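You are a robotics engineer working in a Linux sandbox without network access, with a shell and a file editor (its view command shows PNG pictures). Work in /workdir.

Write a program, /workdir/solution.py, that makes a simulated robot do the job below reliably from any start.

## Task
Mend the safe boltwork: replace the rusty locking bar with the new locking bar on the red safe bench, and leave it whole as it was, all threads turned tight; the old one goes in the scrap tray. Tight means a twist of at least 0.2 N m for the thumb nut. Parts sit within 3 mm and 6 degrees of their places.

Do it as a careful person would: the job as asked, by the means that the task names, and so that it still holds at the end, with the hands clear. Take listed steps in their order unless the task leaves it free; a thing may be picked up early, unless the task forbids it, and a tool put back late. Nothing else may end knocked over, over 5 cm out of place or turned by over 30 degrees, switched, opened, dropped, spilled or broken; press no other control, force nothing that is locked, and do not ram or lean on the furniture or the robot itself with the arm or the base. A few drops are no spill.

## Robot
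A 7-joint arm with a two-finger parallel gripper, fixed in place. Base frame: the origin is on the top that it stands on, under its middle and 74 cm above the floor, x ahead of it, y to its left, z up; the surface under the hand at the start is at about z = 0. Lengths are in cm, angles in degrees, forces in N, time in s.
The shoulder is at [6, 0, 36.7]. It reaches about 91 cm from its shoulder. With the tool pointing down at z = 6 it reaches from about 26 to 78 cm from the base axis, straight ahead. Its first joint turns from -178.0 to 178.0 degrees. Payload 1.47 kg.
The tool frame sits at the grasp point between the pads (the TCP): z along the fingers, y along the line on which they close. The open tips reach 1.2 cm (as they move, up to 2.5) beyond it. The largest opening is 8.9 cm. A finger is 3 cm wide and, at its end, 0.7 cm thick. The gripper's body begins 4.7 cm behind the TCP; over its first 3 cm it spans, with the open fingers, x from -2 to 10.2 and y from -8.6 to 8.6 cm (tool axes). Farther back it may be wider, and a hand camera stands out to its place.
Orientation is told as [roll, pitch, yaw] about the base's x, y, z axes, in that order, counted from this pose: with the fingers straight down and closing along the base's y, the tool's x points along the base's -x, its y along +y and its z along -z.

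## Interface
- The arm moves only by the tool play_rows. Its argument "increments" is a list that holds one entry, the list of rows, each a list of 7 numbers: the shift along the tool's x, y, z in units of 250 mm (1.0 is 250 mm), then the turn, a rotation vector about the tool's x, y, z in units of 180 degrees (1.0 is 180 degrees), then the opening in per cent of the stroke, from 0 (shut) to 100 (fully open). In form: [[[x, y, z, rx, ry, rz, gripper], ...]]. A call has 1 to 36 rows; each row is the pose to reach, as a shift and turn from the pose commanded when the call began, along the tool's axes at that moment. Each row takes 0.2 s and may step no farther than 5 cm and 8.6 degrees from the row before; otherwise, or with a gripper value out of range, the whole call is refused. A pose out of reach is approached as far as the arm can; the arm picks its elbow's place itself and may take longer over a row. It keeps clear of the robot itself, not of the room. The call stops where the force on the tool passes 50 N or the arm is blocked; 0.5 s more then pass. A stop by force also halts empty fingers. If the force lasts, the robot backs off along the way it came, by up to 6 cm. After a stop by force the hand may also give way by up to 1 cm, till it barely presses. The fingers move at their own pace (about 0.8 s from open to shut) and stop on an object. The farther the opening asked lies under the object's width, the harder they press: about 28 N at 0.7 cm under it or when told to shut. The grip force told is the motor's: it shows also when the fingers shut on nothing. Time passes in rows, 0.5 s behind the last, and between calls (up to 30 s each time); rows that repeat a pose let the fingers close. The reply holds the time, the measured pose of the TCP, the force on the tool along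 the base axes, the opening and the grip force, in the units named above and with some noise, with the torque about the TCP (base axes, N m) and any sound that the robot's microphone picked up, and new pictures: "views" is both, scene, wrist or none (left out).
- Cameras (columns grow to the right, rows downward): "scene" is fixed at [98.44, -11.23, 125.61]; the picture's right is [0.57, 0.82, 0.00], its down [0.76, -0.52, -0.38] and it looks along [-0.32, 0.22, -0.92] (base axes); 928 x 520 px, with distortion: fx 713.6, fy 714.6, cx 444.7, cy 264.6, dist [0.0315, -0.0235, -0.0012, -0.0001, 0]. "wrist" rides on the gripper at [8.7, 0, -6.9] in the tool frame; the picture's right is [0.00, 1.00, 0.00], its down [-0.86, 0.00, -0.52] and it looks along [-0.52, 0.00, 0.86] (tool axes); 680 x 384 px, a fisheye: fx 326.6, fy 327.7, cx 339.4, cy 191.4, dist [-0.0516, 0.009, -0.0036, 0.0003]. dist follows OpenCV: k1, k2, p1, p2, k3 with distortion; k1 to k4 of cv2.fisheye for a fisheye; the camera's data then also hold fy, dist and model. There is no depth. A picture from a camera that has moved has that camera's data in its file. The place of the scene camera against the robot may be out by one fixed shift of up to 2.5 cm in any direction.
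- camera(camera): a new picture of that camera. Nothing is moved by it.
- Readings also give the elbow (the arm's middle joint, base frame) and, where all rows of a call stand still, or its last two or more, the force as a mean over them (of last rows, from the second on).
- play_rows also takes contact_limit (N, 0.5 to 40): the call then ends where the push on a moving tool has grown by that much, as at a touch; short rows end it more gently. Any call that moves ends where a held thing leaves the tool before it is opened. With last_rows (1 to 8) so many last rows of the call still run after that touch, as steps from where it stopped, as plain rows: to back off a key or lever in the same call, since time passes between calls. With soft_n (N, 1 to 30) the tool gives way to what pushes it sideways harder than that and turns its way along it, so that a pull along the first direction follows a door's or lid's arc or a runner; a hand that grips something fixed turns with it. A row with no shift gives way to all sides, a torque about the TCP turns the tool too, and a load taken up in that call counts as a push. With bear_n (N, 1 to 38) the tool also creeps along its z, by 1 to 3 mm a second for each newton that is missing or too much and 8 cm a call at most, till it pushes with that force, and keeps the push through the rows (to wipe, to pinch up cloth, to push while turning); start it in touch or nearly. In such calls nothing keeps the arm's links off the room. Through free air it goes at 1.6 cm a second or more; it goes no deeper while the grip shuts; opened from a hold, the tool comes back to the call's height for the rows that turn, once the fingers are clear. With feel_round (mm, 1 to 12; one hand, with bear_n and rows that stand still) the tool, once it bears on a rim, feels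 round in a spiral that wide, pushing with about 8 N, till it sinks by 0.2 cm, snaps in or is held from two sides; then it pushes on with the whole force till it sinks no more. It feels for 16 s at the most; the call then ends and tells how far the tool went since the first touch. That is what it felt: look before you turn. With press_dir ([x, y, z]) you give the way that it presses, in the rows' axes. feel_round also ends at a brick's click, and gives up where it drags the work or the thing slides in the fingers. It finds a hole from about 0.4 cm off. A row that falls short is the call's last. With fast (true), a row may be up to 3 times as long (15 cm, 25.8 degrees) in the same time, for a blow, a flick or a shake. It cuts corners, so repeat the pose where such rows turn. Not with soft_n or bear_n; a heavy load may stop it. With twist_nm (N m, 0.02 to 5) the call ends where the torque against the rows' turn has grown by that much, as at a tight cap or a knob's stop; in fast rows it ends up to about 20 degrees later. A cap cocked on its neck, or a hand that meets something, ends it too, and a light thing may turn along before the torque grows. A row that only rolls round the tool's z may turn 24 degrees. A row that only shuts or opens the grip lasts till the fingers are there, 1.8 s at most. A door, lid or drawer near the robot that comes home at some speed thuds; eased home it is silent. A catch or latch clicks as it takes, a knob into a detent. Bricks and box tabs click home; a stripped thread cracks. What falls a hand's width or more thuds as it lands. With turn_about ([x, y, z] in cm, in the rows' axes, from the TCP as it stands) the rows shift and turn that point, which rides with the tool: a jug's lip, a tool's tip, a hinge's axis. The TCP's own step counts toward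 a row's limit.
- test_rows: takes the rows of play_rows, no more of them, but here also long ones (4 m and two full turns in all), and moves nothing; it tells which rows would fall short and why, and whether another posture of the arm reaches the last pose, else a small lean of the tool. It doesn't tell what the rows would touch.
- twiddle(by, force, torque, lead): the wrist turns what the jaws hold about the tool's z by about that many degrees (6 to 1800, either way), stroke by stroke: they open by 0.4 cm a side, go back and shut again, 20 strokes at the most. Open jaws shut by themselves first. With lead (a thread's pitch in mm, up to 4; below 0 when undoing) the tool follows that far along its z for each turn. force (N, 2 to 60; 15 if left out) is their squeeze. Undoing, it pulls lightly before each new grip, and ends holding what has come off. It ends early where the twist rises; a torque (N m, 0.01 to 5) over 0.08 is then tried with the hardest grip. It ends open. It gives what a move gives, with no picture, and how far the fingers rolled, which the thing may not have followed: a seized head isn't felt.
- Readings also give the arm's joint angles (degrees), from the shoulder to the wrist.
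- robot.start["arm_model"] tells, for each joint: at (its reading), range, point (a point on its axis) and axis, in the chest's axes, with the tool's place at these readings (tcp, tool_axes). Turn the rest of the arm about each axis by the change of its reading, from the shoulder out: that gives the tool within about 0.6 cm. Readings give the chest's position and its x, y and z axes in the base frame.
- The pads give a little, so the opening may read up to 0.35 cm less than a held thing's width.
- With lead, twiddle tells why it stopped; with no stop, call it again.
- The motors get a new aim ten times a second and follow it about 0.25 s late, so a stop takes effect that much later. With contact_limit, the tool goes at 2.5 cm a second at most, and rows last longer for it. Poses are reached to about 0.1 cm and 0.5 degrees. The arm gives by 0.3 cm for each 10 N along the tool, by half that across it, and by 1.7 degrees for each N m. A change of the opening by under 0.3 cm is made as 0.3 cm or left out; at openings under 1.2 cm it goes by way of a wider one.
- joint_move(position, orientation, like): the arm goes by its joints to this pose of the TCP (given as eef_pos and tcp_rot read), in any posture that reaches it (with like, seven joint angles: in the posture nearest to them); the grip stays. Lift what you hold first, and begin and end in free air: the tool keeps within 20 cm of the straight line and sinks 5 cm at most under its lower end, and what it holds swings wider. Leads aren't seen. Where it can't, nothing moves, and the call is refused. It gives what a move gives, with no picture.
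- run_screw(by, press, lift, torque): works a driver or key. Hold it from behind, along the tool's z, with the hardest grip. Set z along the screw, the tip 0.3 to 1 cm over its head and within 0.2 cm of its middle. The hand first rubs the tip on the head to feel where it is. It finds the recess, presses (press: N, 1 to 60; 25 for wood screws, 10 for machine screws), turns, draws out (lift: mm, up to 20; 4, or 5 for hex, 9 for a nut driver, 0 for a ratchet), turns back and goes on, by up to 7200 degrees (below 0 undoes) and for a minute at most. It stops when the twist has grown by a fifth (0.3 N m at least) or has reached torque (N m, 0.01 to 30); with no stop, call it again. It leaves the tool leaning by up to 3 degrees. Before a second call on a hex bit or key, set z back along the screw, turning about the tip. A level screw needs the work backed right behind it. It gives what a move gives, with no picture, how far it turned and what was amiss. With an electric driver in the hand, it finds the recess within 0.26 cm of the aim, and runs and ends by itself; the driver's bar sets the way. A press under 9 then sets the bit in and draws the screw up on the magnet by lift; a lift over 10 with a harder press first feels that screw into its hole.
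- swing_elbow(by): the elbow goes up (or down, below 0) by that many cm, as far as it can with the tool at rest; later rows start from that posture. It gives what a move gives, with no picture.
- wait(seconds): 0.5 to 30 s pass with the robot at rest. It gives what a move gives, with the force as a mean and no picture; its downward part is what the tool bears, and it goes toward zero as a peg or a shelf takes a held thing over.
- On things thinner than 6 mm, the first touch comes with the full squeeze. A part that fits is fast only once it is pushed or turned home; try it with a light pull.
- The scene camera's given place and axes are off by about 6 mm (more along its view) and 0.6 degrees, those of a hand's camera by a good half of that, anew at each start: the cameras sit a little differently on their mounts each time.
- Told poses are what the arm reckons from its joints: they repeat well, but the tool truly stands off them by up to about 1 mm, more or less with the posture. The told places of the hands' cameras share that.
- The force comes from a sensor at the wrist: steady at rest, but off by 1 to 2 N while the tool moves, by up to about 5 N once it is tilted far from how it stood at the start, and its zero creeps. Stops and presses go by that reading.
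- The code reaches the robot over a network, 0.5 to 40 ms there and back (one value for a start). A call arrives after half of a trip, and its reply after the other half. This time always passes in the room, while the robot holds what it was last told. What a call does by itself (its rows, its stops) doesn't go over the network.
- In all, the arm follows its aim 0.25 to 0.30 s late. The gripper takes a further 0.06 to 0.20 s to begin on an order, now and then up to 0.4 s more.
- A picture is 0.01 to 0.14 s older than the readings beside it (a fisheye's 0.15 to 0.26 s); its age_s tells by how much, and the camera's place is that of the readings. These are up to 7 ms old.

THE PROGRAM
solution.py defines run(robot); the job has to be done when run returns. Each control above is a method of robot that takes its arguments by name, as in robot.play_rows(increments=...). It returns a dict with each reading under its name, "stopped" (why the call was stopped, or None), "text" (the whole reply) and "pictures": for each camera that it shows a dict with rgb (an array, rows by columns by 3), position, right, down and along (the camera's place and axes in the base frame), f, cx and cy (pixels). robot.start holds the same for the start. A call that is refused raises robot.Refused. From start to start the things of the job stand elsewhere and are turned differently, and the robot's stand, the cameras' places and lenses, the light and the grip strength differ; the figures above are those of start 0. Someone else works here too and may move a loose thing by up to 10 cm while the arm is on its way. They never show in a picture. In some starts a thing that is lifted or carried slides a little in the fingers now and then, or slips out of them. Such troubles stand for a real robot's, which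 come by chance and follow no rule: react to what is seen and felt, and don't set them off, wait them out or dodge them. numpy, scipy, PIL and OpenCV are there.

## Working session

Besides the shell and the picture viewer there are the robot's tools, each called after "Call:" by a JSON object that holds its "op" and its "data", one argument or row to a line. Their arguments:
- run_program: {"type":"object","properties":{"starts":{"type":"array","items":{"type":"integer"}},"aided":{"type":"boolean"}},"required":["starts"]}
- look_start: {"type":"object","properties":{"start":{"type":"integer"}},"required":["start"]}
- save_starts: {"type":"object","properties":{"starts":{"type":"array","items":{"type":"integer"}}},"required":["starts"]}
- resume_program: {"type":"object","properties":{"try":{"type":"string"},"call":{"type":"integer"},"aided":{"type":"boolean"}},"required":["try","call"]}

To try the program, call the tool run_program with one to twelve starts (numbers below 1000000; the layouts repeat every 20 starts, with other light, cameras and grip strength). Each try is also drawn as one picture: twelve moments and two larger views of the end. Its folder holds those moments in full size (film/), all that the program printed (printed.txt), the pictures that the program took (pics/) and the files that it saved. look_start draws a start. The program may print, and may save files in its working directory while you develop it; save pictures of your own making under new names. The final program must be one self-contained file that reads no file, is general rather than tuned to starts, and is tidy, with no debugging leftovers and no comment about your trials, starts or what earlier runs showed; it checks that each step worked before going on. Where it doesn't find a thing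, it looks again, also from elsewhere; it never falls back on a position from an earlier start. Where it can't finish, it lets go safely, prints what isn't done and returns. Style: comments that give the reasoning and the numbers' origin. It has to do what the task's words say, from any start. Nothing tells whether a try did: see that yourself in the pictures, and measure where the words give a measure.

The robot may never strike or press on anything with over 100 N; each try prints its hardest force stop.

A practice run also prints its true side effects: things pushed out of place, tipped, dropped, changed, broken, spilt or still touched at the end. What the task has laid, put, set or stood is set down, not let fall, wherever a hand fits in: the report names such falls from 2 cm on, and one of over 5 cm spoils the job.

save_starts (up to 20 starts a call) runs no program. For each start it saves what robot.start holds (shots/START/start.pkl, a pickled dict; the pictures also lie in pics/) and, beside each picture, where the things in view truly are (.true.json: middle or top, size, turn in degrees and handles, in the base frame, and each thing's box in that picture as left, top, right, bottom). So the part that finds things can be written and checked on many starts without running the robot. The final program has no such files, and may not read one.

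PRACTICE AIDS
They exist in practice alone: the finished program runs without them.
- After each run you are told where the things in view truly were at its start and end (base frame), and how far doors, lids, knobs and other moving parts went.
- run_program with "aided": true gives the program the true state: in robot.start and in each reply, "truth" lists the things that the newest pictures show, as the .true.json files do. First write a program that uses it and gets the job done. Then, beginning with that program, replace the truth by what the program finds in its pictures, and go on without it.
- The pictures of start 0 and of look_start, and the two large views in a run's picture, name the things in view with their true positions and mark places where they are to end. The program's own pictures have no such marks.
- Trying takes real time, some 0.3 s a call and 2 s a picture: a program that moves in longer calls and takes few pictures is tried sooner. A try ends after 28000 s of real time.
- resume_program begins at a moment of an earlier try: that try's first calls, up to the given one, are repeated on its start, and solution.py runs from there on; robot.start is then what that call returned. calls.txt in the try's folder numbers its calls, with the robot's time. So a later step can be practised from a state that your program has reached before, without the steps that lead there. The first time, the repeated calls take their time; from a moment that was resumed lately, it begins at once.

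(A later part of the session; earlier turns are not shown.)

```bash
cd /workdir && cat src/c_hand.py src/e_handling.py
```

```text
# ----------------------------------------------------------------- moving

STROKE = 8.9
SHOULDER = np.array([6.0, 0.0, 36.7])
DOWN = turn(x=180)              # fingers down, the camera on the +x side
TRAVEL_HEIGHT = CASE_TOP + 2.0  # for the lowest point of the empty hand
CARRYING_HEIGHT = 3.8           # clears a bar's pin, wherever on the bench someone has put it
TOUCH = 4.0                     # twice the force sensor's error while the tool moves


def bearing(position):
    return np.degrees(np.arctan2(position[1] - SHOULDER[1], position[0] - SHOULDER[0]))


def tool_pose(position, swing, lean=(0, 0, 0)):
    """The tool with its camera swung round from the side away from the robot, then leant."""
    return pose(position, lean) @ turn(z=bearing(position) + swing) @ DOWN


def swing_and_lean(tool):
    lean = -righting(-tool[:3, 2])
    return wrap(yaw_of(pose(rotvec=-lean) @ tool) - bearing(tool[:3, 3])), lean


def reachable(tool):
    """By the arm's model the sixth joint lies 24.7 behind the TCP and 7.6 off the
    tool's axis, at most 64.9 from the shoulder; the seventh turns 175 either way,
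    of which a leant tool uses up some."""
    wrist = apply(tool, (0, 0, -24.7)) - SHOULDER
    along = wrist @ tool[:3, 2]
    stretch = np.hypot(along, norm(wrist - along * tool[:3, 2]) - 7.6)
    swing, lean = swing_and_lean(tool)
    return 26 < stretch < 64.0 and abs(swing) < 168 - norm(lean) / 2


def within_reach(tool, pivot):
    """A tool pose leant about a point, outward or inward, only as far as reach demands."""
    outward = apply(turn(z=bearing(pivot)), (0, -1, 0))
    for angle in sorted(range(-40, 62, 2), key=abs):
        leant = pose(pivot, angle * outward) @ shift(*-pivot) @ tool
        if reachable(leant):
            return leant
    raise Trouble("a place is out of the arm's reach")


def viewpoint(point, swing, distance, pitch, aside):
    """The tool pose that shows a point mid-picture, or so far aside."""
    in_view = shift(8.7 - 0.52 * distance, aside, -6.9 + 0.86 * distance)  # the camera's place and axis
    return within_reach(tool_pose(point, swing) @ turn(y=pitch) @ inv(in_view), point)


def cloud(boxes, step):
    """Points that fill boxes, no farther apart than a step."""
    def ticks(low, high):
        return np.linspace(low, high, int(np.ceil((high - low) / step)) + 1)

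    return np.array([point for box in boxes
                     for point in itertools.product(ticks(*box[:2]), ticks(*box[2:4]), ticks(*box[4:]))])


@functools.lru_cache(maxsize=None)
def hand_points(width):
    """The hand's bulk in the tool's axes, as traced in side views by the scene camera."""
    half, tip = width / 2, fingertip(width)
    fingers = (both_sides(-1.5, 1.5, half, half + 0.7, tip - 1, tip)
               + both_sides(-1.5, 1.5, half + 1.25, half + 1.25, tip - 4, tip - 1))
    knuckle = [np.interp(width, (0, 2, 3.4, STROKE), values)
               for values in ((5.2, 6.2, 6.9, 8.8), (-3.6, -4.2, -4.7, -6.9))]
    links = [(x, side * y, z) for y, z in np.linspace((half + 1.7, tip - 4.6), knuckle, 10)
             for x in (-0.9, 0, 0.9) for side in (-1, 1)]
    body = [(-2.6, 2.6, -5.2, 5.2, -4.7, -4.7), (-5.6, -3.0, -1.7, 1.7, -12, -8.2),
            (3.0, 11.2, -1.3, 1.3, -10, -6.6), *both_sides(0, 0, knuckle[0], knuckle[0], -9, knuckle[1])]
    wrist = [(x, y, z) for x, y in circle(4.5, sides=12) for z in (-8, -11, -15, -20, -25)]
    return np.vstack([cloud(fingers, 0.5), links, cloud(body, 1.4), wrist])


class Hand:
    """The arm's controls in terms of poses.

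    Rows count from the commanded pose but are worked out from the measured
    one, so each move also makes up for what the last one fell short by.
    """

    def __init__(self, robot):
        self.robot = robot
        self.reading = robot.start
        self.opening = min(self.width, STROKE)
        self.load = None
        self.wood, self.correction = View.WOOD, np.eye(4)

    @property
    def width(self):
        return self.reading["width"]

    @property
    def tool(self):
        told = Rotation.from_euler("xyz", self.reading["tcp_rot"], degrees=True)
        return pose(self.reading["eef_pos"], told.as_rotvec(degrees=True)) @ turn(y=180)

    @property
    def attitude(self):
        """The tool's swing and lean; near a half turn, the last joint tells which way it has swung."""
        swing, lean = swing_and_lean(self.tool)
        last_joint = self.reading["joint angles"][6]
        return wrap(swing + last_joint) - last_joint, lean

    @property
    def twisted(self):
        """Whether the shoulder has turned inside out, as it may when the upper arm passes the vertical."""
        return abs(self.reading["joint angles"][2]) > 100

    def bulk(self):
        """Points of the hand and of what it holds, in the tool's axes."""
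        points = hand_points(round(self.width, 1))
        return np.vstack([points, apply(self.load.held, self.load.points)]) if self.load else points

    def call(self, control, **arguments):
        """Runs one of the robot's controls and returns why it stopped, if it did."""
        try:
            self.reading = getattr(self.robot, control)(**arguments)
        except self.robot.Refused as refusal:
            raise Trouble(f"{control} was refused: {refusal}") from None
        part = self.load
        if part:
            part.place = self.tool @ part.held
            if self.width < 0.3:  # less than any part's thickness
                self.load = None
                raise Trouble(f"the {part.name} has left the fingers")
        return self.reading["stopped"] or ""

    def move(self, *targets, step=4.0, **options):
        """Goes from pose to pose in straight lines; two rows at rest let the arm, 0.3 s late, catch up."""
        path = [self.tool]
        for target in targets:
            start, change = path[-1], inv(path[-1]) @ target
            count = int(max(norm(change[:3, 3]) / step, norm(rotvec_of(change)) / 7.5)) + 1
            path += [start @ pose(change[:3, 3] * share, rotvec_of(change) * share)
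                     for share in np.arange(1, count + 1) / count]
        for first in range(1, len(path), 20):  # so many steps stay under a half turn
            changes = inv(self.tool) @ np.array(path[first:first + 20])
            rows = [np.r_[change[:3, 3] / 25, rotvec_of(change) / 180, 100 * self.opening / STROKE].tolist()
                    for change in changes]
            stopped = self.call("play_rows", increments=[rows + rows[-1:] * 2], **options)
            if stopped:
                return stopped
        return ""

    def reach(self, target, limit=TOUCH):
        """Goes in a straight line on which nothing should be met."""
        for _ in range(2):  # after a press, the first move starts from too deep
            stopped = self.move(target, step=0.5, contact_limit=limit)
            if norm((self.tool - target)[:3, 3]) < 0.4:
                return
            if stopped:
                break
        raise Trouble("the hand was stopped short of its aim")

    def touch_down(self, depth):
        """Sinks at 1 cm a second, which adds at most 8 N while a stop takes effect; tells if it touched."""
        return bool(self.move(shift(z=-depth) @ self.tool, step=0.2, contact_limit=TOUCH))

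    def jaws(self, opening):
        self.opening = min(opening, STROKE)
        if abs(self.opening - self.width) > 0.15:
            self.move(self.tool)

    def release(self, opening):
        self.load = None
        self.jaws(opening)

    def look(self):
        view = View(self.robot.camera(camera="wrist")["pictures"]["wrist"], self.wood, self.correction)
        for side in (0, 180):
            view = view.behind(FINGER, self.tool @ turn(z=side) @ shift(0, self.width / 2, fingertip(self.width)))
        return view

    def unfold(self, target):
        """Goes by the joints into the plain elbow-up posture."""
        told = Rotation.from_matrix((target @ turn(y=180))[:3, :3]).as_euler("xyz", degrees=True)
        posture = [float(bearing(target[:3, 3])), 10, 0, 100, 0, 80, float(-swing_and_lean(target)[0])]
        if self.call("joint_move", position=target[:3, 3].tolist(), orientation=told.tolist(), like=posture):
            raise Trouble("the arm was stopped while changing its posture")
        self.keep_elbow_up()

    def keep_elbow_up(self):
        """Left to itself the elbow wanders sideways, toward the leaflet and the first joint's stop."""
        ahead = bearing(apply(self.tool, (0, 0, -24.7)))
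        if abs(apply(turn(z=-ahead), self.reading["elbow"] - SHOULDER)[1]) > 5:
            self.call("swing_elbow", by=25)

    def cross(self, target, raised):
        """Goes to above the target, with each pose on the way lifted clear by `raised`.

        The swing is changed evenly, so the last joint never runs into its stop.
        """
        start, target = self.tool, raised(target)
        (swing, lean), (end_swing, end_lean) = self.attitude, swing_and_lean(target)
        turning = abs(end_swing - swing + wrap(bearing(target[:3, 3]) - bearing(start[:3, 3])))
        stride = 2 if self.load else 3
        count = int(max(norm((target - start)[:3, 3]) / stride, (turning + norm(end_lean - lean)) / 7)) + 1
        states = np.linspace(np.r_[start[:3, 3], swing, lean], np.r_[target[:3, 3], end_swing, end_lean], count + 1)
        stopped = self.move(*[raised(tool_pose(state[:3], state[3], state[4:])) for state in states[1:]])
        if stopped or norm((self.tool - target)[:3, 3]) > 1.5:
            raise Trouble("the arm didn't get to where it was sent")
        self.keep_elbow_up()


# --------------------------------------------------------------- handling

HOVER = 2.8      # over a seat; the strap then clears the studs, the tallest thing to pass, by 8 mm
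NUT_HOVER = 1.6  # a nut has only 6 mm of stud to pass


def overview(point):
    """A pose some 40 up, well over the leaflet, from which the hand camera looks straight down."""
    return viewpoint(point, 0, 50, 25, 0)


class Handler:
    """Finds, picks up and sets down parts."""

    def __init__(self, robot):
        self.hand = Hand(robot)
        self.bench = self.canopy = None
        self.tray_moved = False

    def raised(self, tool):
        """A pose lifted clear of everything; a part is carried low, so that it can't fall far."""
        points = apply(tool, self.hand.bulk())
        least = CARRYING_HEIGHT if self.hand.load else TRAVEL_HEIGHT
        floor = np.maximum(self.bench.plan.read(self.canopy, points), least)
        return shift(z=max(0, np.max(floor - points[:, 2]))) @ tool

    def rise(self):
        self.canopy = self.bench.canopy(self.hand.load)
        target = self.raised(self.hand.tool)
        if target[2, 3] > self.hand.tool[2, 3] + 0.4:
            self.hand.reach(target, limit=20)  # a part may rub on its pins

    def travel(self, target):
        hand = self.hand
        self.rise()
        if hand.load:
            here, there = hand.load.place[:3, 3], (target @ hand.load.held)[:3, 3]
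            way_out, way_in = (self.bench.way_round(hand.load, *ends) for ends in [(here, there), (there, here)])
            swing, lean = hand.attitude if way_out else swing_and_lean(target)  # no turning over the case
            for place in way_out + way_in[::-1]:
                waypoint = self.raised(tool_pose(place, np.clip(swing, -135, 135), lean))
                hand.cross(within_reach(waypoint, waypoint[:3, 3]), self.raised)
        hand.cross(target, self.raised)
        hand.reach(target)
        hand.reach(target)  # makes up for the last millimetre

    def withdraw(self):
        self.hand.reach(self.hand.tool @ shift(z=-APPROACH), limit=10)

    def look_at(self, point, swing=0, distance=16, pitch=0, aside=0):
        self.rise()
        self.hand.cross(viewpoint(point, swing, distance, pitch, aside), self.raised)
        view, load = self.hand.look(), self.hand.load
        return view.behind(load.solid, load.place, 12) if load else view

    def spot_case(self):
        """The case's rough pose; the arm swings elsewhere while it hides the case or faces away from it."""
        hand = self.hand
        hand.move(at_height(hand.tool, max(42, hand.tool[2, 3])))  # well over the leaflet
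        for angle in (None, 0, 55, -55, 110, -110):
            if angle is not None:
                hand.unfold(overview(apply(turn(z=angle), (55, 0, 0))))
            for camera in ("scene", "wrist"):
                case = find_case(View(hand.robot.camera(camera=camera)["pictures"][camera]))
                if case is not None:
                    return case
        raise Trouble("the boltwork is nowhere to be seen")

    def get_bearings(self):
        """Measures the case's pose, the bench's colour and the hand camera's place."""
        hand = self.hand
        case = self.spot_case()
        hand.unfold(overview(case[:3, 3]))
        view = hand.look()
        hand.wood = view.wood = view.bench_chroma()
        case = find_case(view)
        if case is None:
            raise Trouble("the hand camera doesn't show the boltwork")
        self.bench = Bench(case)
        views = [self.look_at(apply(case, (-4, 0, 8)), *angles)
                 for angles in [(0, 25, 0), (-80, 16, 0), (-80, 16, 25), (0, 16, 25), (0, 16, 0), (80, 16, 0)]]
        case, hand.correction = calibrate(views, case)
        if likeness(views, CARRIER, case @ CARRIER_SEAT) < 0.5:
            raise Trouble("the close views of the boltwork don't agree")
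        self.bench = Bench(case)
        self.survey()
        return True

    def survey(self, swing=0):
        """Looks over the whole bench for all that lies loose."""
        bench = self.bench
        views = [self.look_at(apply(bench.case, (x, y, 0)), swing, 46, 25)
                 for x, y in [(-14, 10), (6, 8), (6, -14), (-14, -18)]]
        for part in bench.parts:
            fitted = part.seat is not None and part.place is not None and bench.seated(part)
            if not (part is self.hand.load or fitted or part.place is not None and bench.confirm(part, views)):
                bench.search(part, views, bench.plan)
        bench.chart(views, self.hand.load)

    def locate(self, part):
        """Measures a part's place from two sides; searches for it if it is gone."""
        hand = self.hand
        if hand.twisted and not hand.load:
            self.rise()
            hand.cross(overview(self.bench.case[:3, 3]), self.raised)
            hand.unfold(hand.tool)
        distance, aside = (22, 9) if hand.load else (16, 0)  # past what is in the fingers

        def look_round(point, swings, farther=0):
            return [self.look_at(point, swing, distance + farther, aside=np.sign(swing) * aside) for swing in swings]

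        for turned in (0, 0, 15, -30, 35):
            if part.place is not None:
                expected = at_height(part.place, min(part.place[2, 3], CASE_TOP))[:3, 3]
                views = look_round(expected, (turned - 40, turned + 40))
                found = self.bench.confirm(part, views)
                if not found:
                    views += look_round(expected * (1, 1, 0.5), (125, 0, -125), 8)
                    found = self.bench.search(part, views, Plan(shift(*expected[:2]), (-20, 20), (-20, 20), 0.25))
                if found and norm(part.place[:3, 3] - expected) < (3 if turned else 1.5):
                    return
                if found:  # but off the pictures' middle, where it is measured less well
                    continue
            self.survey(2 * turned)
        raise Trouble(f"the {part.name} is nowhere to be seen")

    def grip(self, part, held, width, wider=0.45):
        """Shuts the fingers on a part and checks by their opening that it is between them."""
        hand, opening = self.hand, self.hand.opening
        hand.jaws(0)
        if not -0.45 < hand.width - width < wider:  # the pads give by up to 0.35
            hand.jaws(opening)
            self.withdraw()
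            raise Trouble(f"the fingers missed the {part.name}")
        self.hold(part, held, width)

    def hold(self, part, held, width):
        if part.solid is NUT:  # it is round, so its x axis may as well point away from the hand
            away = (0.01, 0, 1) @ held[:3, :3]
            held = held @ turn(z=np.degrees(np.arctan2(away[1], away[0])))
        part.held, part.width, part.place = held, width, self.hand.tool @ held
        self.hand.load, self.hand.opening = part, 0

    def take(self, part, goals=()):
        """Picks up a part that has just been located, in a grip that suits the goals if there is one."""
        hand, bench = self.hand, self.bench
        grip = bench.best_grip(part, goals)
        if grip is None:
            self.make_room(part)
            raise Trouble(f"the fingers couldn't get round the {part.name}")
        tool = part.place @ grip.pose
        hand.jaws(bench.awkwardness(tool, part, grip.width)[1])
        self.travel(tool @ shift(z=-APPROACH))
        if not bench.unmoved(part, hand.look()):
            raise Trouble(f"the {part.name} is no longer where it was")
        hand.reach(tool)
        # The pads centre the part between them; what the hand has missed by along them remains.
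        missed = (inv(hand.tool) @ tool)[:3, 3]
        self.grip(part, shift(missed[0], 0, missed[2]) @ inv(grip.pose), grip.width)
        start = hand.tool
        for offset in bench.way_out(part, apply(start, hand.bulk())):
            hand.reach(shift(*offset) @ start, limit=12)

    def drag(self, part):
        """Draws a part toward more room; tells whether there was a way to."""
        hand, drag = self.hand, self.bench.best_drag(part)
        if drag is None:
            return False
        (tool, width), opening, aside = drag
        hand.jaws(opening if width else 0)
        self.travel(tool @ shift(z=-APPROACH))
        if width:
            hand.reach(tool)
            hand.jaws(0)
            hand.move(shift(*aside + 0.2 * UP) @ tool, step=0.5, contact_limit=12)
            hand.jaws(opening)
        else:
            hand.reach(shift(z=1) @ tool)
            if hand.touch_down(1.8):  # the fingertips hold better on the part than it does on the bench
                self.press(shift(*aside) @ hand.tool, step=0.3, contact_limit=20)
        part.place = shift(*aside) @ part.place
        self.withdraw()
        return True

    def make_room(self, part):
        """Frees a hemmed-in part.  Failing that, the tray may give way, once only, as it has to stay within 5 cm."""
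        tray = self.bench.tray
        if self.drag(part) or self.tray_moved:
            return
        self.locate(tray)
        beside_rim = np.max(np.abs(apply(inv(tray.place) @ part.place, part.points)[:, :2]) - TRAY_HALF, 1)
        if beside_rim.min() < 3 and beside_rim.mean() > 0:
            self.tray_moved = True
            self.drag(tray)
            self.survey()

    def measure_grip(self, part):
        """Sees how a part now sits in the fingers; returns whether it has slid.

        Between flat pads it can only shift along them and turn about the line of closing.
        """
        view, tool = self.hand.look(), self.hand.tool
        pads = tool @ shift(z=fingertip(part.width) - 0.5)
        sideways, depths = np.linspace(-1.5, 1.5, 41), np.linspace(-0.3, 0.9, 9)
        shifts = itertools.product(sideways, depths)
        if part.solid is NUT:  # so small that sliding toward the camera looks like sliding down, the likelier way
            shifts = [(min(x, 0), max(x, 0)) for x in sideways]
        slides = [pose((x, 0, z), (0, pitch, 0)) for x, z in shifts for pitch in np.linspace(-24, 24, 33)]
        places = pads @ np.array(slides) @ inv(pads) @ part.place
        corners = np.insert(cloud(part.boxes, 50), 3, 1, axis=1).T
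        distances = norm((places - part.place) @ corners, axis=1).max(1)
        # The farther a slide, the better it has to fit to be believed; under 3 mm it may be the fit's own error.
        best = np.argmax(edge_strength(view, part.solid, places) - 0.08 * np.sqrt(distances))
        slid = distances[best] > 0.3
        if slid:
            part.place = places[best]
        if part.solid in (STRAP, CARRIER):  # their holes have only a millimetre of play
            part.place = fit_pose([view], part.solid, part.place, (0.15, 0.1, 0.05, 0.5, 1.5, 1), (6, 4, 3, 2), tool)
        part.held = inv(tool) @ part.place
        return slid

    def hover(self, part, goals, height=HOVER):
        """Brings the held part to just over the best of what goals() lists, and returns that goal."""
        above = shift(z=height)
        for _ in range(4):
            goal = self.bench.best_goal(part, Grip(inv(part.held), part.width), goals())[1]
            if goal is None:
                raise Trouble(f"the {part.name} can't be put in its place from this grip")
            self.travel(above @ goal @ inv(part.held))
            if not self.measure_grip(part):
                self.hand.reach(above @ goal @ inv(part.held))
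                return goal
        raise Trouble(f"the {part.name} keeps sliding in the fingers")

    def lower(self, part, goal):
        """Lets the held part down until it bears; returns how high it then stands over its goal."""
        if not self.hand.touch_down(part.place[2, 3] - goal[2, 3] + 1.5):
            raise Trouble(f"nothing bears the {part.name} where it should")
        return part.place[2, 3] - goal[2, 3]

    def press(self, *way, **manner):
        """Bears straight down with 7 N, which a grip stands without sliding, for two seconds and along any way given."""
        tool = self.hand.tool
        self.hand.move(*[tool] * 10, *way, bear_n=7, press_dir=(-tool[2, :3]).tolist(), **manner)

    def let_go(self, part):
        opening = self.bench.awkwardness(shift(z=0.3) @ self.hand.tool, part, part.width)[1]
        self.hand.release(opening or part.width + 0.7)
        self.withdraw()

    def lay_down(self, part, goal, floor, slack=1.5):
        """Lets go of the held part if it gets down to this floor, or stands on it with a bar's pin of 1.3."""
        self.lower(part, goal)
        if part.lowest(part.place) > floor + 0.5:
            self.measure_grip(part)
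        if part.lowest(part.place) > floor + slack:
            return False
        self.let_go(part)
        part.place = pose((*goal[:2, 3], floor - part.lowest(np.eye(4))), (0, 0, yaw_of(goal))) @ part.lie.pose
        return True

    def park(self, part):
        """Sets the held part down on a free place of the bench.

        If it bears too high, something unseen may stand there; if it does so at
        another place too, it hangs lower in the fingers than the camera tells.
        """
        for slack in (1.5, np.inf):
            if self.lay_down(part, self.hover(part, lambda: self.bench.parking(part), CARRYING_HEIGHT), 0, slack):
                return
            self.bench.rule_out(part)
```

```bash
cd /workdir && cat src/d_planning.py | head -260
```

```text
# --------------------------------------------------------------- planning

APPROACH = 3.5  # from so far back along the tool the fingertips clear anything loose on the bench
MOST_LEAN = 56  # beyond that the wrist comes down among the things on the bench
SURE, LIKELY = 1.05, 0.78  # likeness plus edge strength: a right fit scores 1 to 1.6, a chance match under 0.8


# One way for a part to rest: its pose in a level frame, which is called its stance; the
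# headings to try when it is sought; its grips in that frame; and, where the outline leaves
# doubt, spots of its upper face and whether a pin or boss then stands among them.
Lie = collections.namedtuple("Lie", "pose yaws grips top studded", defaults=(None, False))
Grip = collections.namedtuple("Grip", "pose width")
Fit = collections.namedtuple("Fit", "merit score place lie")


class Part:
    """A loose thing: its shape, how it may lie, upright first, and where it was last seen."""

    def __init__(self, name, solid, boxes, lies, seat=None):
        self.name, self.solid, self.boxes = name, solid, boxes
        self.points = cloud(boxes, 0.7)
        self.lies, self.lie = lies, lies[0]
        self.seat = self.place = seat
        self.held = self.width = None  # in the fingers: its pose in the tool's axes, and how wide it is there

    @property
    def stance(self):
        return self.place @ inv(self.lie.pose)

    @property
    def upright(self):
        return self.lie is self.lies[0]

    def stance_like(self, place):
        """A stance in which the part fills about the same space as at this pose."""
        if self.solid is NUT:
            return shift(*apply(place, NUT_MIDDLE * UP) - NUT_MIDDLE * UP)
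        if len(self.lies) == 1:  # a plate's two faces look alike
            return place if place[2, 2] > 0 else place @ pose(PLATE * UP, (180, 0, 0))
        return place @ turn(x=-np.degrees(np.arctan2(place[2, 1], place[2, 2])))

    def lowest(self, place):
        return apply(place, self.solid.points)[:, 2].min()

    def attitudes(self):
        """Poses to let the held part go in, as (cost, pose): in a lie, or as near to it as the hand can lean."""
        hanging = moved_to(DOWN @ self.held, 0)
        fingers = apply(inv(self.held), hand_points(round(self.width + 0.7, 1)))
        options = []
        for rank, lie in enumerate(self.lies):
            needed = righting(apply(hanging, lie.pose[2, :3]))
            heading = yaw_of(pose(rotvec=needed) @ hanging @ inv(lie.pose))
            for share in np.linspace(1, 0, 9):
                place = turn(z=-heading) @ pose(rotvec=share * needed) @ hanging
                fall = max(0, self.lowest(place) - apply(place, fingers)[:, 2].min() - 0.1)
                cost = norm(needed) * (1 - share) / 15 + 2 * fall + 4 * rank * (self.solid is NUT)
                if share * norm(needed) < MOST_LEAN and fall < 1:
                    options.append((cost, shift(z=fall - self.lowest(place)) @ place))
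        return options


def pinches(spots, yaws, width, depths, rolls=(0,), offsets=(), frame=np.eye(4)):
    """Grips from above in some frame, as (cost, grip), cheapest first; the plainest costs nothing.

    spots are (cost, point between the pads); the pads' lowest corner reaches a depth below that point.
    """
    grips = []
    ways = [(pitch, 0) for pitch in (0, 10, -10, 20, -20, 30, -30, 38, -38, 46, -46)] + [(0, x) for x in offsets]
    for (cost, spot), yaw, depth, (pitch, offset), roll in itertools.product(spots, yaws, depths, ways, rolls):
        sine, cosine = np.sin(np.radians(abs(pitch))), np.cos(np.radians(pitch))
        # A pitched pad bears with its low corner, so that corner is brought toward the spot.
        bearing_length = min(3.0, depth / (sine + 1e-9))
        aside = 1.5 - bearing_length / 2
        beyond = (depth - (1.5 - aside) * sine) / cosine
        tool = (frame @ shift(*spot) @ turn(z=yaw) @ turn(x=roll) @ turn(y=pitch) @ DOWN
                @ shift(offset - np.sign(pitch) * aside, 0, beyond - fingertip(width)))
        grips.append((cost + abs(pitch) / 15 + abs(roll) / 10 + abs(offset) + 3 * (1 - depth / depths[0]),
                      Grip(tool, width)))
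    return by_cost(grips)


def nut_lies():
    """Upright; with its top toward +x, propped on boss and rim or on its side; and upside down.

    A tipped nut is best taken with the hand leant: set down with the hand
    leant the other way, it has been turned by twice that, 76 degrees at most.
    """
    def preferring(lean, grips):
        return [(cost / 5 + 4 * abs(grip.pose[0, 2] + np.sin(np.radians(lean))), grip) for cost, grip in grips]

    def tipped(angle):
        return pose((0, 0, NUT_RADIUS), (0, angle, 0)) @ shift(z=-NUT_MIDDLE)

    around, eight_ways, off_centre = range(0, 360, 15), range(0, 360, 45), (1, -1)
    upright = pinches([(0, (0, 0, NUT_HEIGHT))], around, 2.6, (1.3, 0.8), offsets=off_centre)
    by_rim = pinches([(0, (0, 0, NUT_RADIUS))], (0, 180), 2.5, (0.9, 0.5), (0, 20, -20), off_centre)
    # Held 3 mm inside the middle of the pads' edge, it leaves their corners clear of the bench both ways.
    by_rim += [(0, Grip(pose((0, 0, NUT_RADIUS), (0, 38, 0)) @ turn(z=yaw) @ DOWN @ shift(z=0.3 - fingertip(2.5)), 2.5))
               for yaw in (0, 180)]
    by_ends = pinches([(4, (-0.2, 0, NUT_RADIUS + 0.7))], (90, 270), NUT_HEIGHT, (1.2, 0.7), offsets=off_centre)
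    on_head = [(cost / 5 + abs(tilt_of(grip.pose @ DOWN) - 38) / 15, grip)
               for cost, grip in pinches([(0, (0, 0, 1.15))], around, 2.5, (1.0, 0.7), offsets=off_centre)]
    by_boss = pinches([(5, (0, 0, NUT_HEIGHT))], around, 1.4, (BOSS - 0.05,), offsets=off_centre)
    radii = (0.6, 0.75, 0.9, 1.05)
    return [Lie(np.eye(4), [0], upright, rings(radii, 0, NUT_HEIGHT)),
            Lie(tipped(47), eight_ways, by_cost(preferring(20, by_rim))),
            Lie(tipped(90), eight_ways, by_cost(preferring(38, by_rim) + by_ends)),
            Lie(pose((0, 0, NUT_HEIGHT), (0, 180, 0)), [0], by_cost(on_head + by_boss),
                rings(radii, 0, NUT_HEIGHT - BOSS), True)]


def bar_lies():
    """With the pin up, to the right and to the left; a pin that points sideways keeps the fingers off the head."""
    spots = [((x + 0.3) ** 2 / 4, (x, 0, 0)) for x in (-0.3, 0.5, -1.1, 1.7, 3, 4.4, -2.2, -4)]
    anywhere, by_shank = (pinches(some, (0, 180), 2.0, (0.8, 0.6, 0.4), (0, 6, -6, 12, -12, 18, -18))
                          for some in (spots, spots[:-2]))
    top = rings((0.2, 0.35, 0.5, 0.6), PIN_X, 1)
    return [Lie(turn(x=roll), (0, 180), by_shank if roll else anywhere, top, not roll) for roll in (0, 90, -90)]


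def plate_lies(along_y, along_x=()):
    """A plate is taken by its edges at these (cost, distance) along its limbs, with
    the fingertips 1 mm over the bench; by its faces only if it stands on edge."""
    grips = (pinches([(cost, (0, y, PLATE)) for cost, y in along_y], (90, 270), 2.2, (0.6, 0.45))
             + pinches([(cost, (x, 0, PLATE)) for cost, x in along_x], (0, 180), 2.0, (0.6, 0.45)))
    for side in (90, -90):
        grips += pinches([(cost + 6, (0, y, 1.1)) for cost, y in along_y], (90, 270), PLATE, (1.5,),
                         frame=pose((0, 0, PLATE / 2), (0, side, 0)))
        grips += pinches([(cost + 6, (x, 0, 1)) for cost, x in along_x], (0, 180), PLATE, (1.5,),
                         frame=pose((0, 0, PLATE / 2), (side, 0, 0)))
    return [Lie(np.eye(4), [0], by_cost(grips))]


def rings(radii, x, z):
    return np.insert(np.vstack([circle(radius, x) for radius in radii]), 2, z, axis=1)


def cheapest(options, extra_cost):
    """The (total, choice) with the least cost of its own plus extra cost; options come cheapest first."""
    best = (np.inf, None)
    for cost, choice in options:
        if cost >= best[0]:
            break
        best = min(best, (cost + extra_cost(choice), choice), key=lambda pair: pair[0])
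    return best


class Bench:
    """What stands where, and which ways that leaves for the hand."""

    def __init__(self, case):
        self.case = case
        self.plan = Plan(case, (-45, 42), (-48, 45), 0.3)
        self.clutter = np.zeros(self.plan.grid.shape[:2], np.float32)
        self.seen = np.zeros(self.clutter.shape, bool)

        # Each part is best held over its centre of mass, the carrier by its stem.
        nut = [(-1.3, 1.3, -0.6, 0.6, 0, NUT_HEIGHT), (-0.6, 0.6, -1.3, 1.3, 0, NUT_HEIGHT)]
        self.nuts = [Part("thumb nut", NUT, nut, nut_lies(), case @ seat) for seat in NUT_SEATS]
        self.strap = Part("guide strap", STRAP, [(-1.1, 1.1, -7.2, 7.2, 0, PLATE)],
                          plate_lies([(abs(y) / 2, y) for y in range(-6, 7, 2)]), case @ STRAP_SEAT)
        self.carrier = Part("bolt carrier", CARRIER, [(-1.1, 1.1, -6.2, 6.2, 0, PLATE), (-6.2, -1.1, -1, 1, 0, PLATE)],
                            plate_lies([(2, y) for y in (3, -3, 4.7, -4.7)], [(0, -2.9), (1, -4.7)]),
                            case @ CARRIER_SEAT)
        bar = [(-BAR_HALF, BAR_HALF, -1, 1, -1, 1), (PIN_X - 0.4, PIN_X + 0.4, -0.4, 0.4, 1, 2.3)]
        lies = bar_lies()
        self.rusty_bar = Part("rusty locking bar", RUSTY_BAR, bar, lies, case @ BAR_SEAT)
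        self.new_bar = Part("new locking bar", NEW_BAR, bar, lies, case @ BAR_SEAT)
        self.new_bar.place = None
        x, y = TRAY_HALF
        self.tray = Part("scrap tray", TRAY, [
            (-x, x, -y, y, 0, TRAY_FLOOR), *both_sides(-x, x, y - TRAY_WALL, y, 0, TRAY_RIM),
            (x - TRAY_WALL, x, -y, y, 0, TRAY_RIM), (-x, TRAY_WALL - x, -y, y, 0, TRAY_RIM)],
            [Lie(np.eye(4), [0], [])])
        self.parts = [*self.nuts, self.strap, self.carrier, self.rusty_bar, self.new_bar, self.tray]

    def others(self, *parts):
        return [other for other in self.parts if other not in parts and other.place is not None]

    def obstacles(self, part):
        """All known things but this part, as (frame, boxes)."""
        fixed = (self.case, CASE_SHELL + CASE_WORKS + BAR_REST)
        return [fixed] + [(other.place, other.boxes) for other in self.others(part)]

    def on_case(self, place):
        """Nothing that lies on the bench or in the tray has its origin as high as the case's floor."""
        return place[2, 3] > CASE_FLOOR - 0.5

    def seated(self, part):
        """Within two thirds of the 3 mm and 6 degrees allowed; a nut may be turned any way."""
        error = inv(part.seat) @ part.place
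        angle = tilt_of(error) if part.solid is NUT else norm(rotvec_of(error))
        return norm(error[:3, 3]) < 0.2 and angle < 4

    def on_stud(self, nut):
        offset = (inv(nut.seat) @ nut.place)[:3, 3]
        return nut.upright and norm(offset[:2]) < 0.4 and -0.4 < offset[2] < 1.0

    def over_slot(self, bar):
        """Whether a bar was last in or above the middle slot, with its weight behind the front wall."""
        return bar.place is not None and bool(np.all(np.abs((inv(bar.seat) @ bar.place)[:2, 3]) < (4.5, 1)))

    def over_tray(self, part, place):
        """The share of a part at this place that lies within the tray's rim."""
        if self.tray.place is None or part is self.tray:
            return 0.0
        points = apply(inv(self.tray.place) @ place, part.points)
        return np.all(np.abs(points[:, :2]) < TRAY_HALF, 1).mean()

    def on_bench(self, part):
        return not self.on_case(part.place) and self.over_tray(part, part.place) < 0.25

    def in_tray(self, bar):
        return self.over_tray(bar, bar.place) == 1 and bar.place[2, 3] < TRAY_FLOOR + 1.4

    def refined(self, part, views, stance, lie):
        """The fit of a part lying so near a stance, leaving out what may cover it."""
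        covers = [(other.solid, other.place) for other in self.others(part) if other.stance[2, 3] > stance[2, 3] + 0.5]
        for cover in covers + [(CASE, self.case)] * bool(part is self.new_bar or not self.on_case(stance)):
            views = [view.behind(*cover) for view in views]
        spread = np.array([1, 1, 0.01 if part is self.tray else 0.4, 4, 6, 25 if len(lie.yaws) > 2 else 6])
        if part.solid in (NUT, TRAY):  # free to tilt, a nut's fit would tumble into another lie
            stance, spread[3:5] = levelled(stance), 0.01
        stance = fit_pose(views, part.solid, stance @ lie.pose, spread, (12, 8, 6, 4, 3, 2), stance) @ inv(lie.pose)
        # The fit is good to 2 mm: a part that near to the floor lies flat on it, and so small a tilt is none.
        floor = TRAY_FLOOR * (self.over_tray(part, stance @ lie.pose) == 1)
        resting = at_height(levelled(stance), floor - part.lowest(lie.pose))
        if apply((stance - resting) @ lie.pose, part.points)[:, 2].mean() < 0.2:
            stance = resting
        elif np.abs(apply(stance - levelled(stance), part.points)).max() < 0.2:
            stance = levelled(stance)
        place = stance @ lie.pose
        score = likeness(views, part.solid, place) + np.mean([edge_strength(v, part.solid, place[None]) for v in views])
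        merit = score + 0.02 * (lie is part.lies[0])  # in doubt it is upright
        if lie.top is not None:
            # A bare face is rough by 1 to 3.5 %, one with a pin or boss by 6 % or more.
            rough = min(roughness(view, stance, lie.top) for view in views)
            merit -= 0.3 * abs(ramp(rough, 0.03, 0.07) - lie.studded) * (rough < np.inf)
        return Fit(merit, score, place, lie)

    def guesses(self, part, views, plan):
        """Stances that a part may have, on the bench or dropped onto something."""
        for solid, place in [(other.solid, other.place) for other in self.others(part)] + [(CRANK, self.case)]:
            if solid.colour == part.solid.colour:
                views = [view.behind(solid, place) for view in views]
        beside_case = [view.behind(CASE, self.case) for view in views]
        searches = [sightings(beside_case, part.solid, plan, [0])]
        if part is not self.tray:
            views = beside_case if part is self.new_bar else views  # the case is full of steel
            searches += [sightings(views, part.solid, plan, (TRAY_RIM, CASE_FLOOR, CARRIER_SEAT[2, 3], PIN_TOP)),
                         leanings(views, part.solid, plan)]
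        stances = []
        for places in searches:
            enough = len(stances) + 2
            for stance in map(part.stance_like, places):
                new = all(norm(apply(stance - other, part.points), axis=1).max() > 1.5 for other in stances)
                # The leaflet's pictures and the robot's grey foot may look like a part.
                possible = self.clutter_under(stance[None, :3, 3])[0] < 10 and norm(stance[:2, 3]) > 22
```

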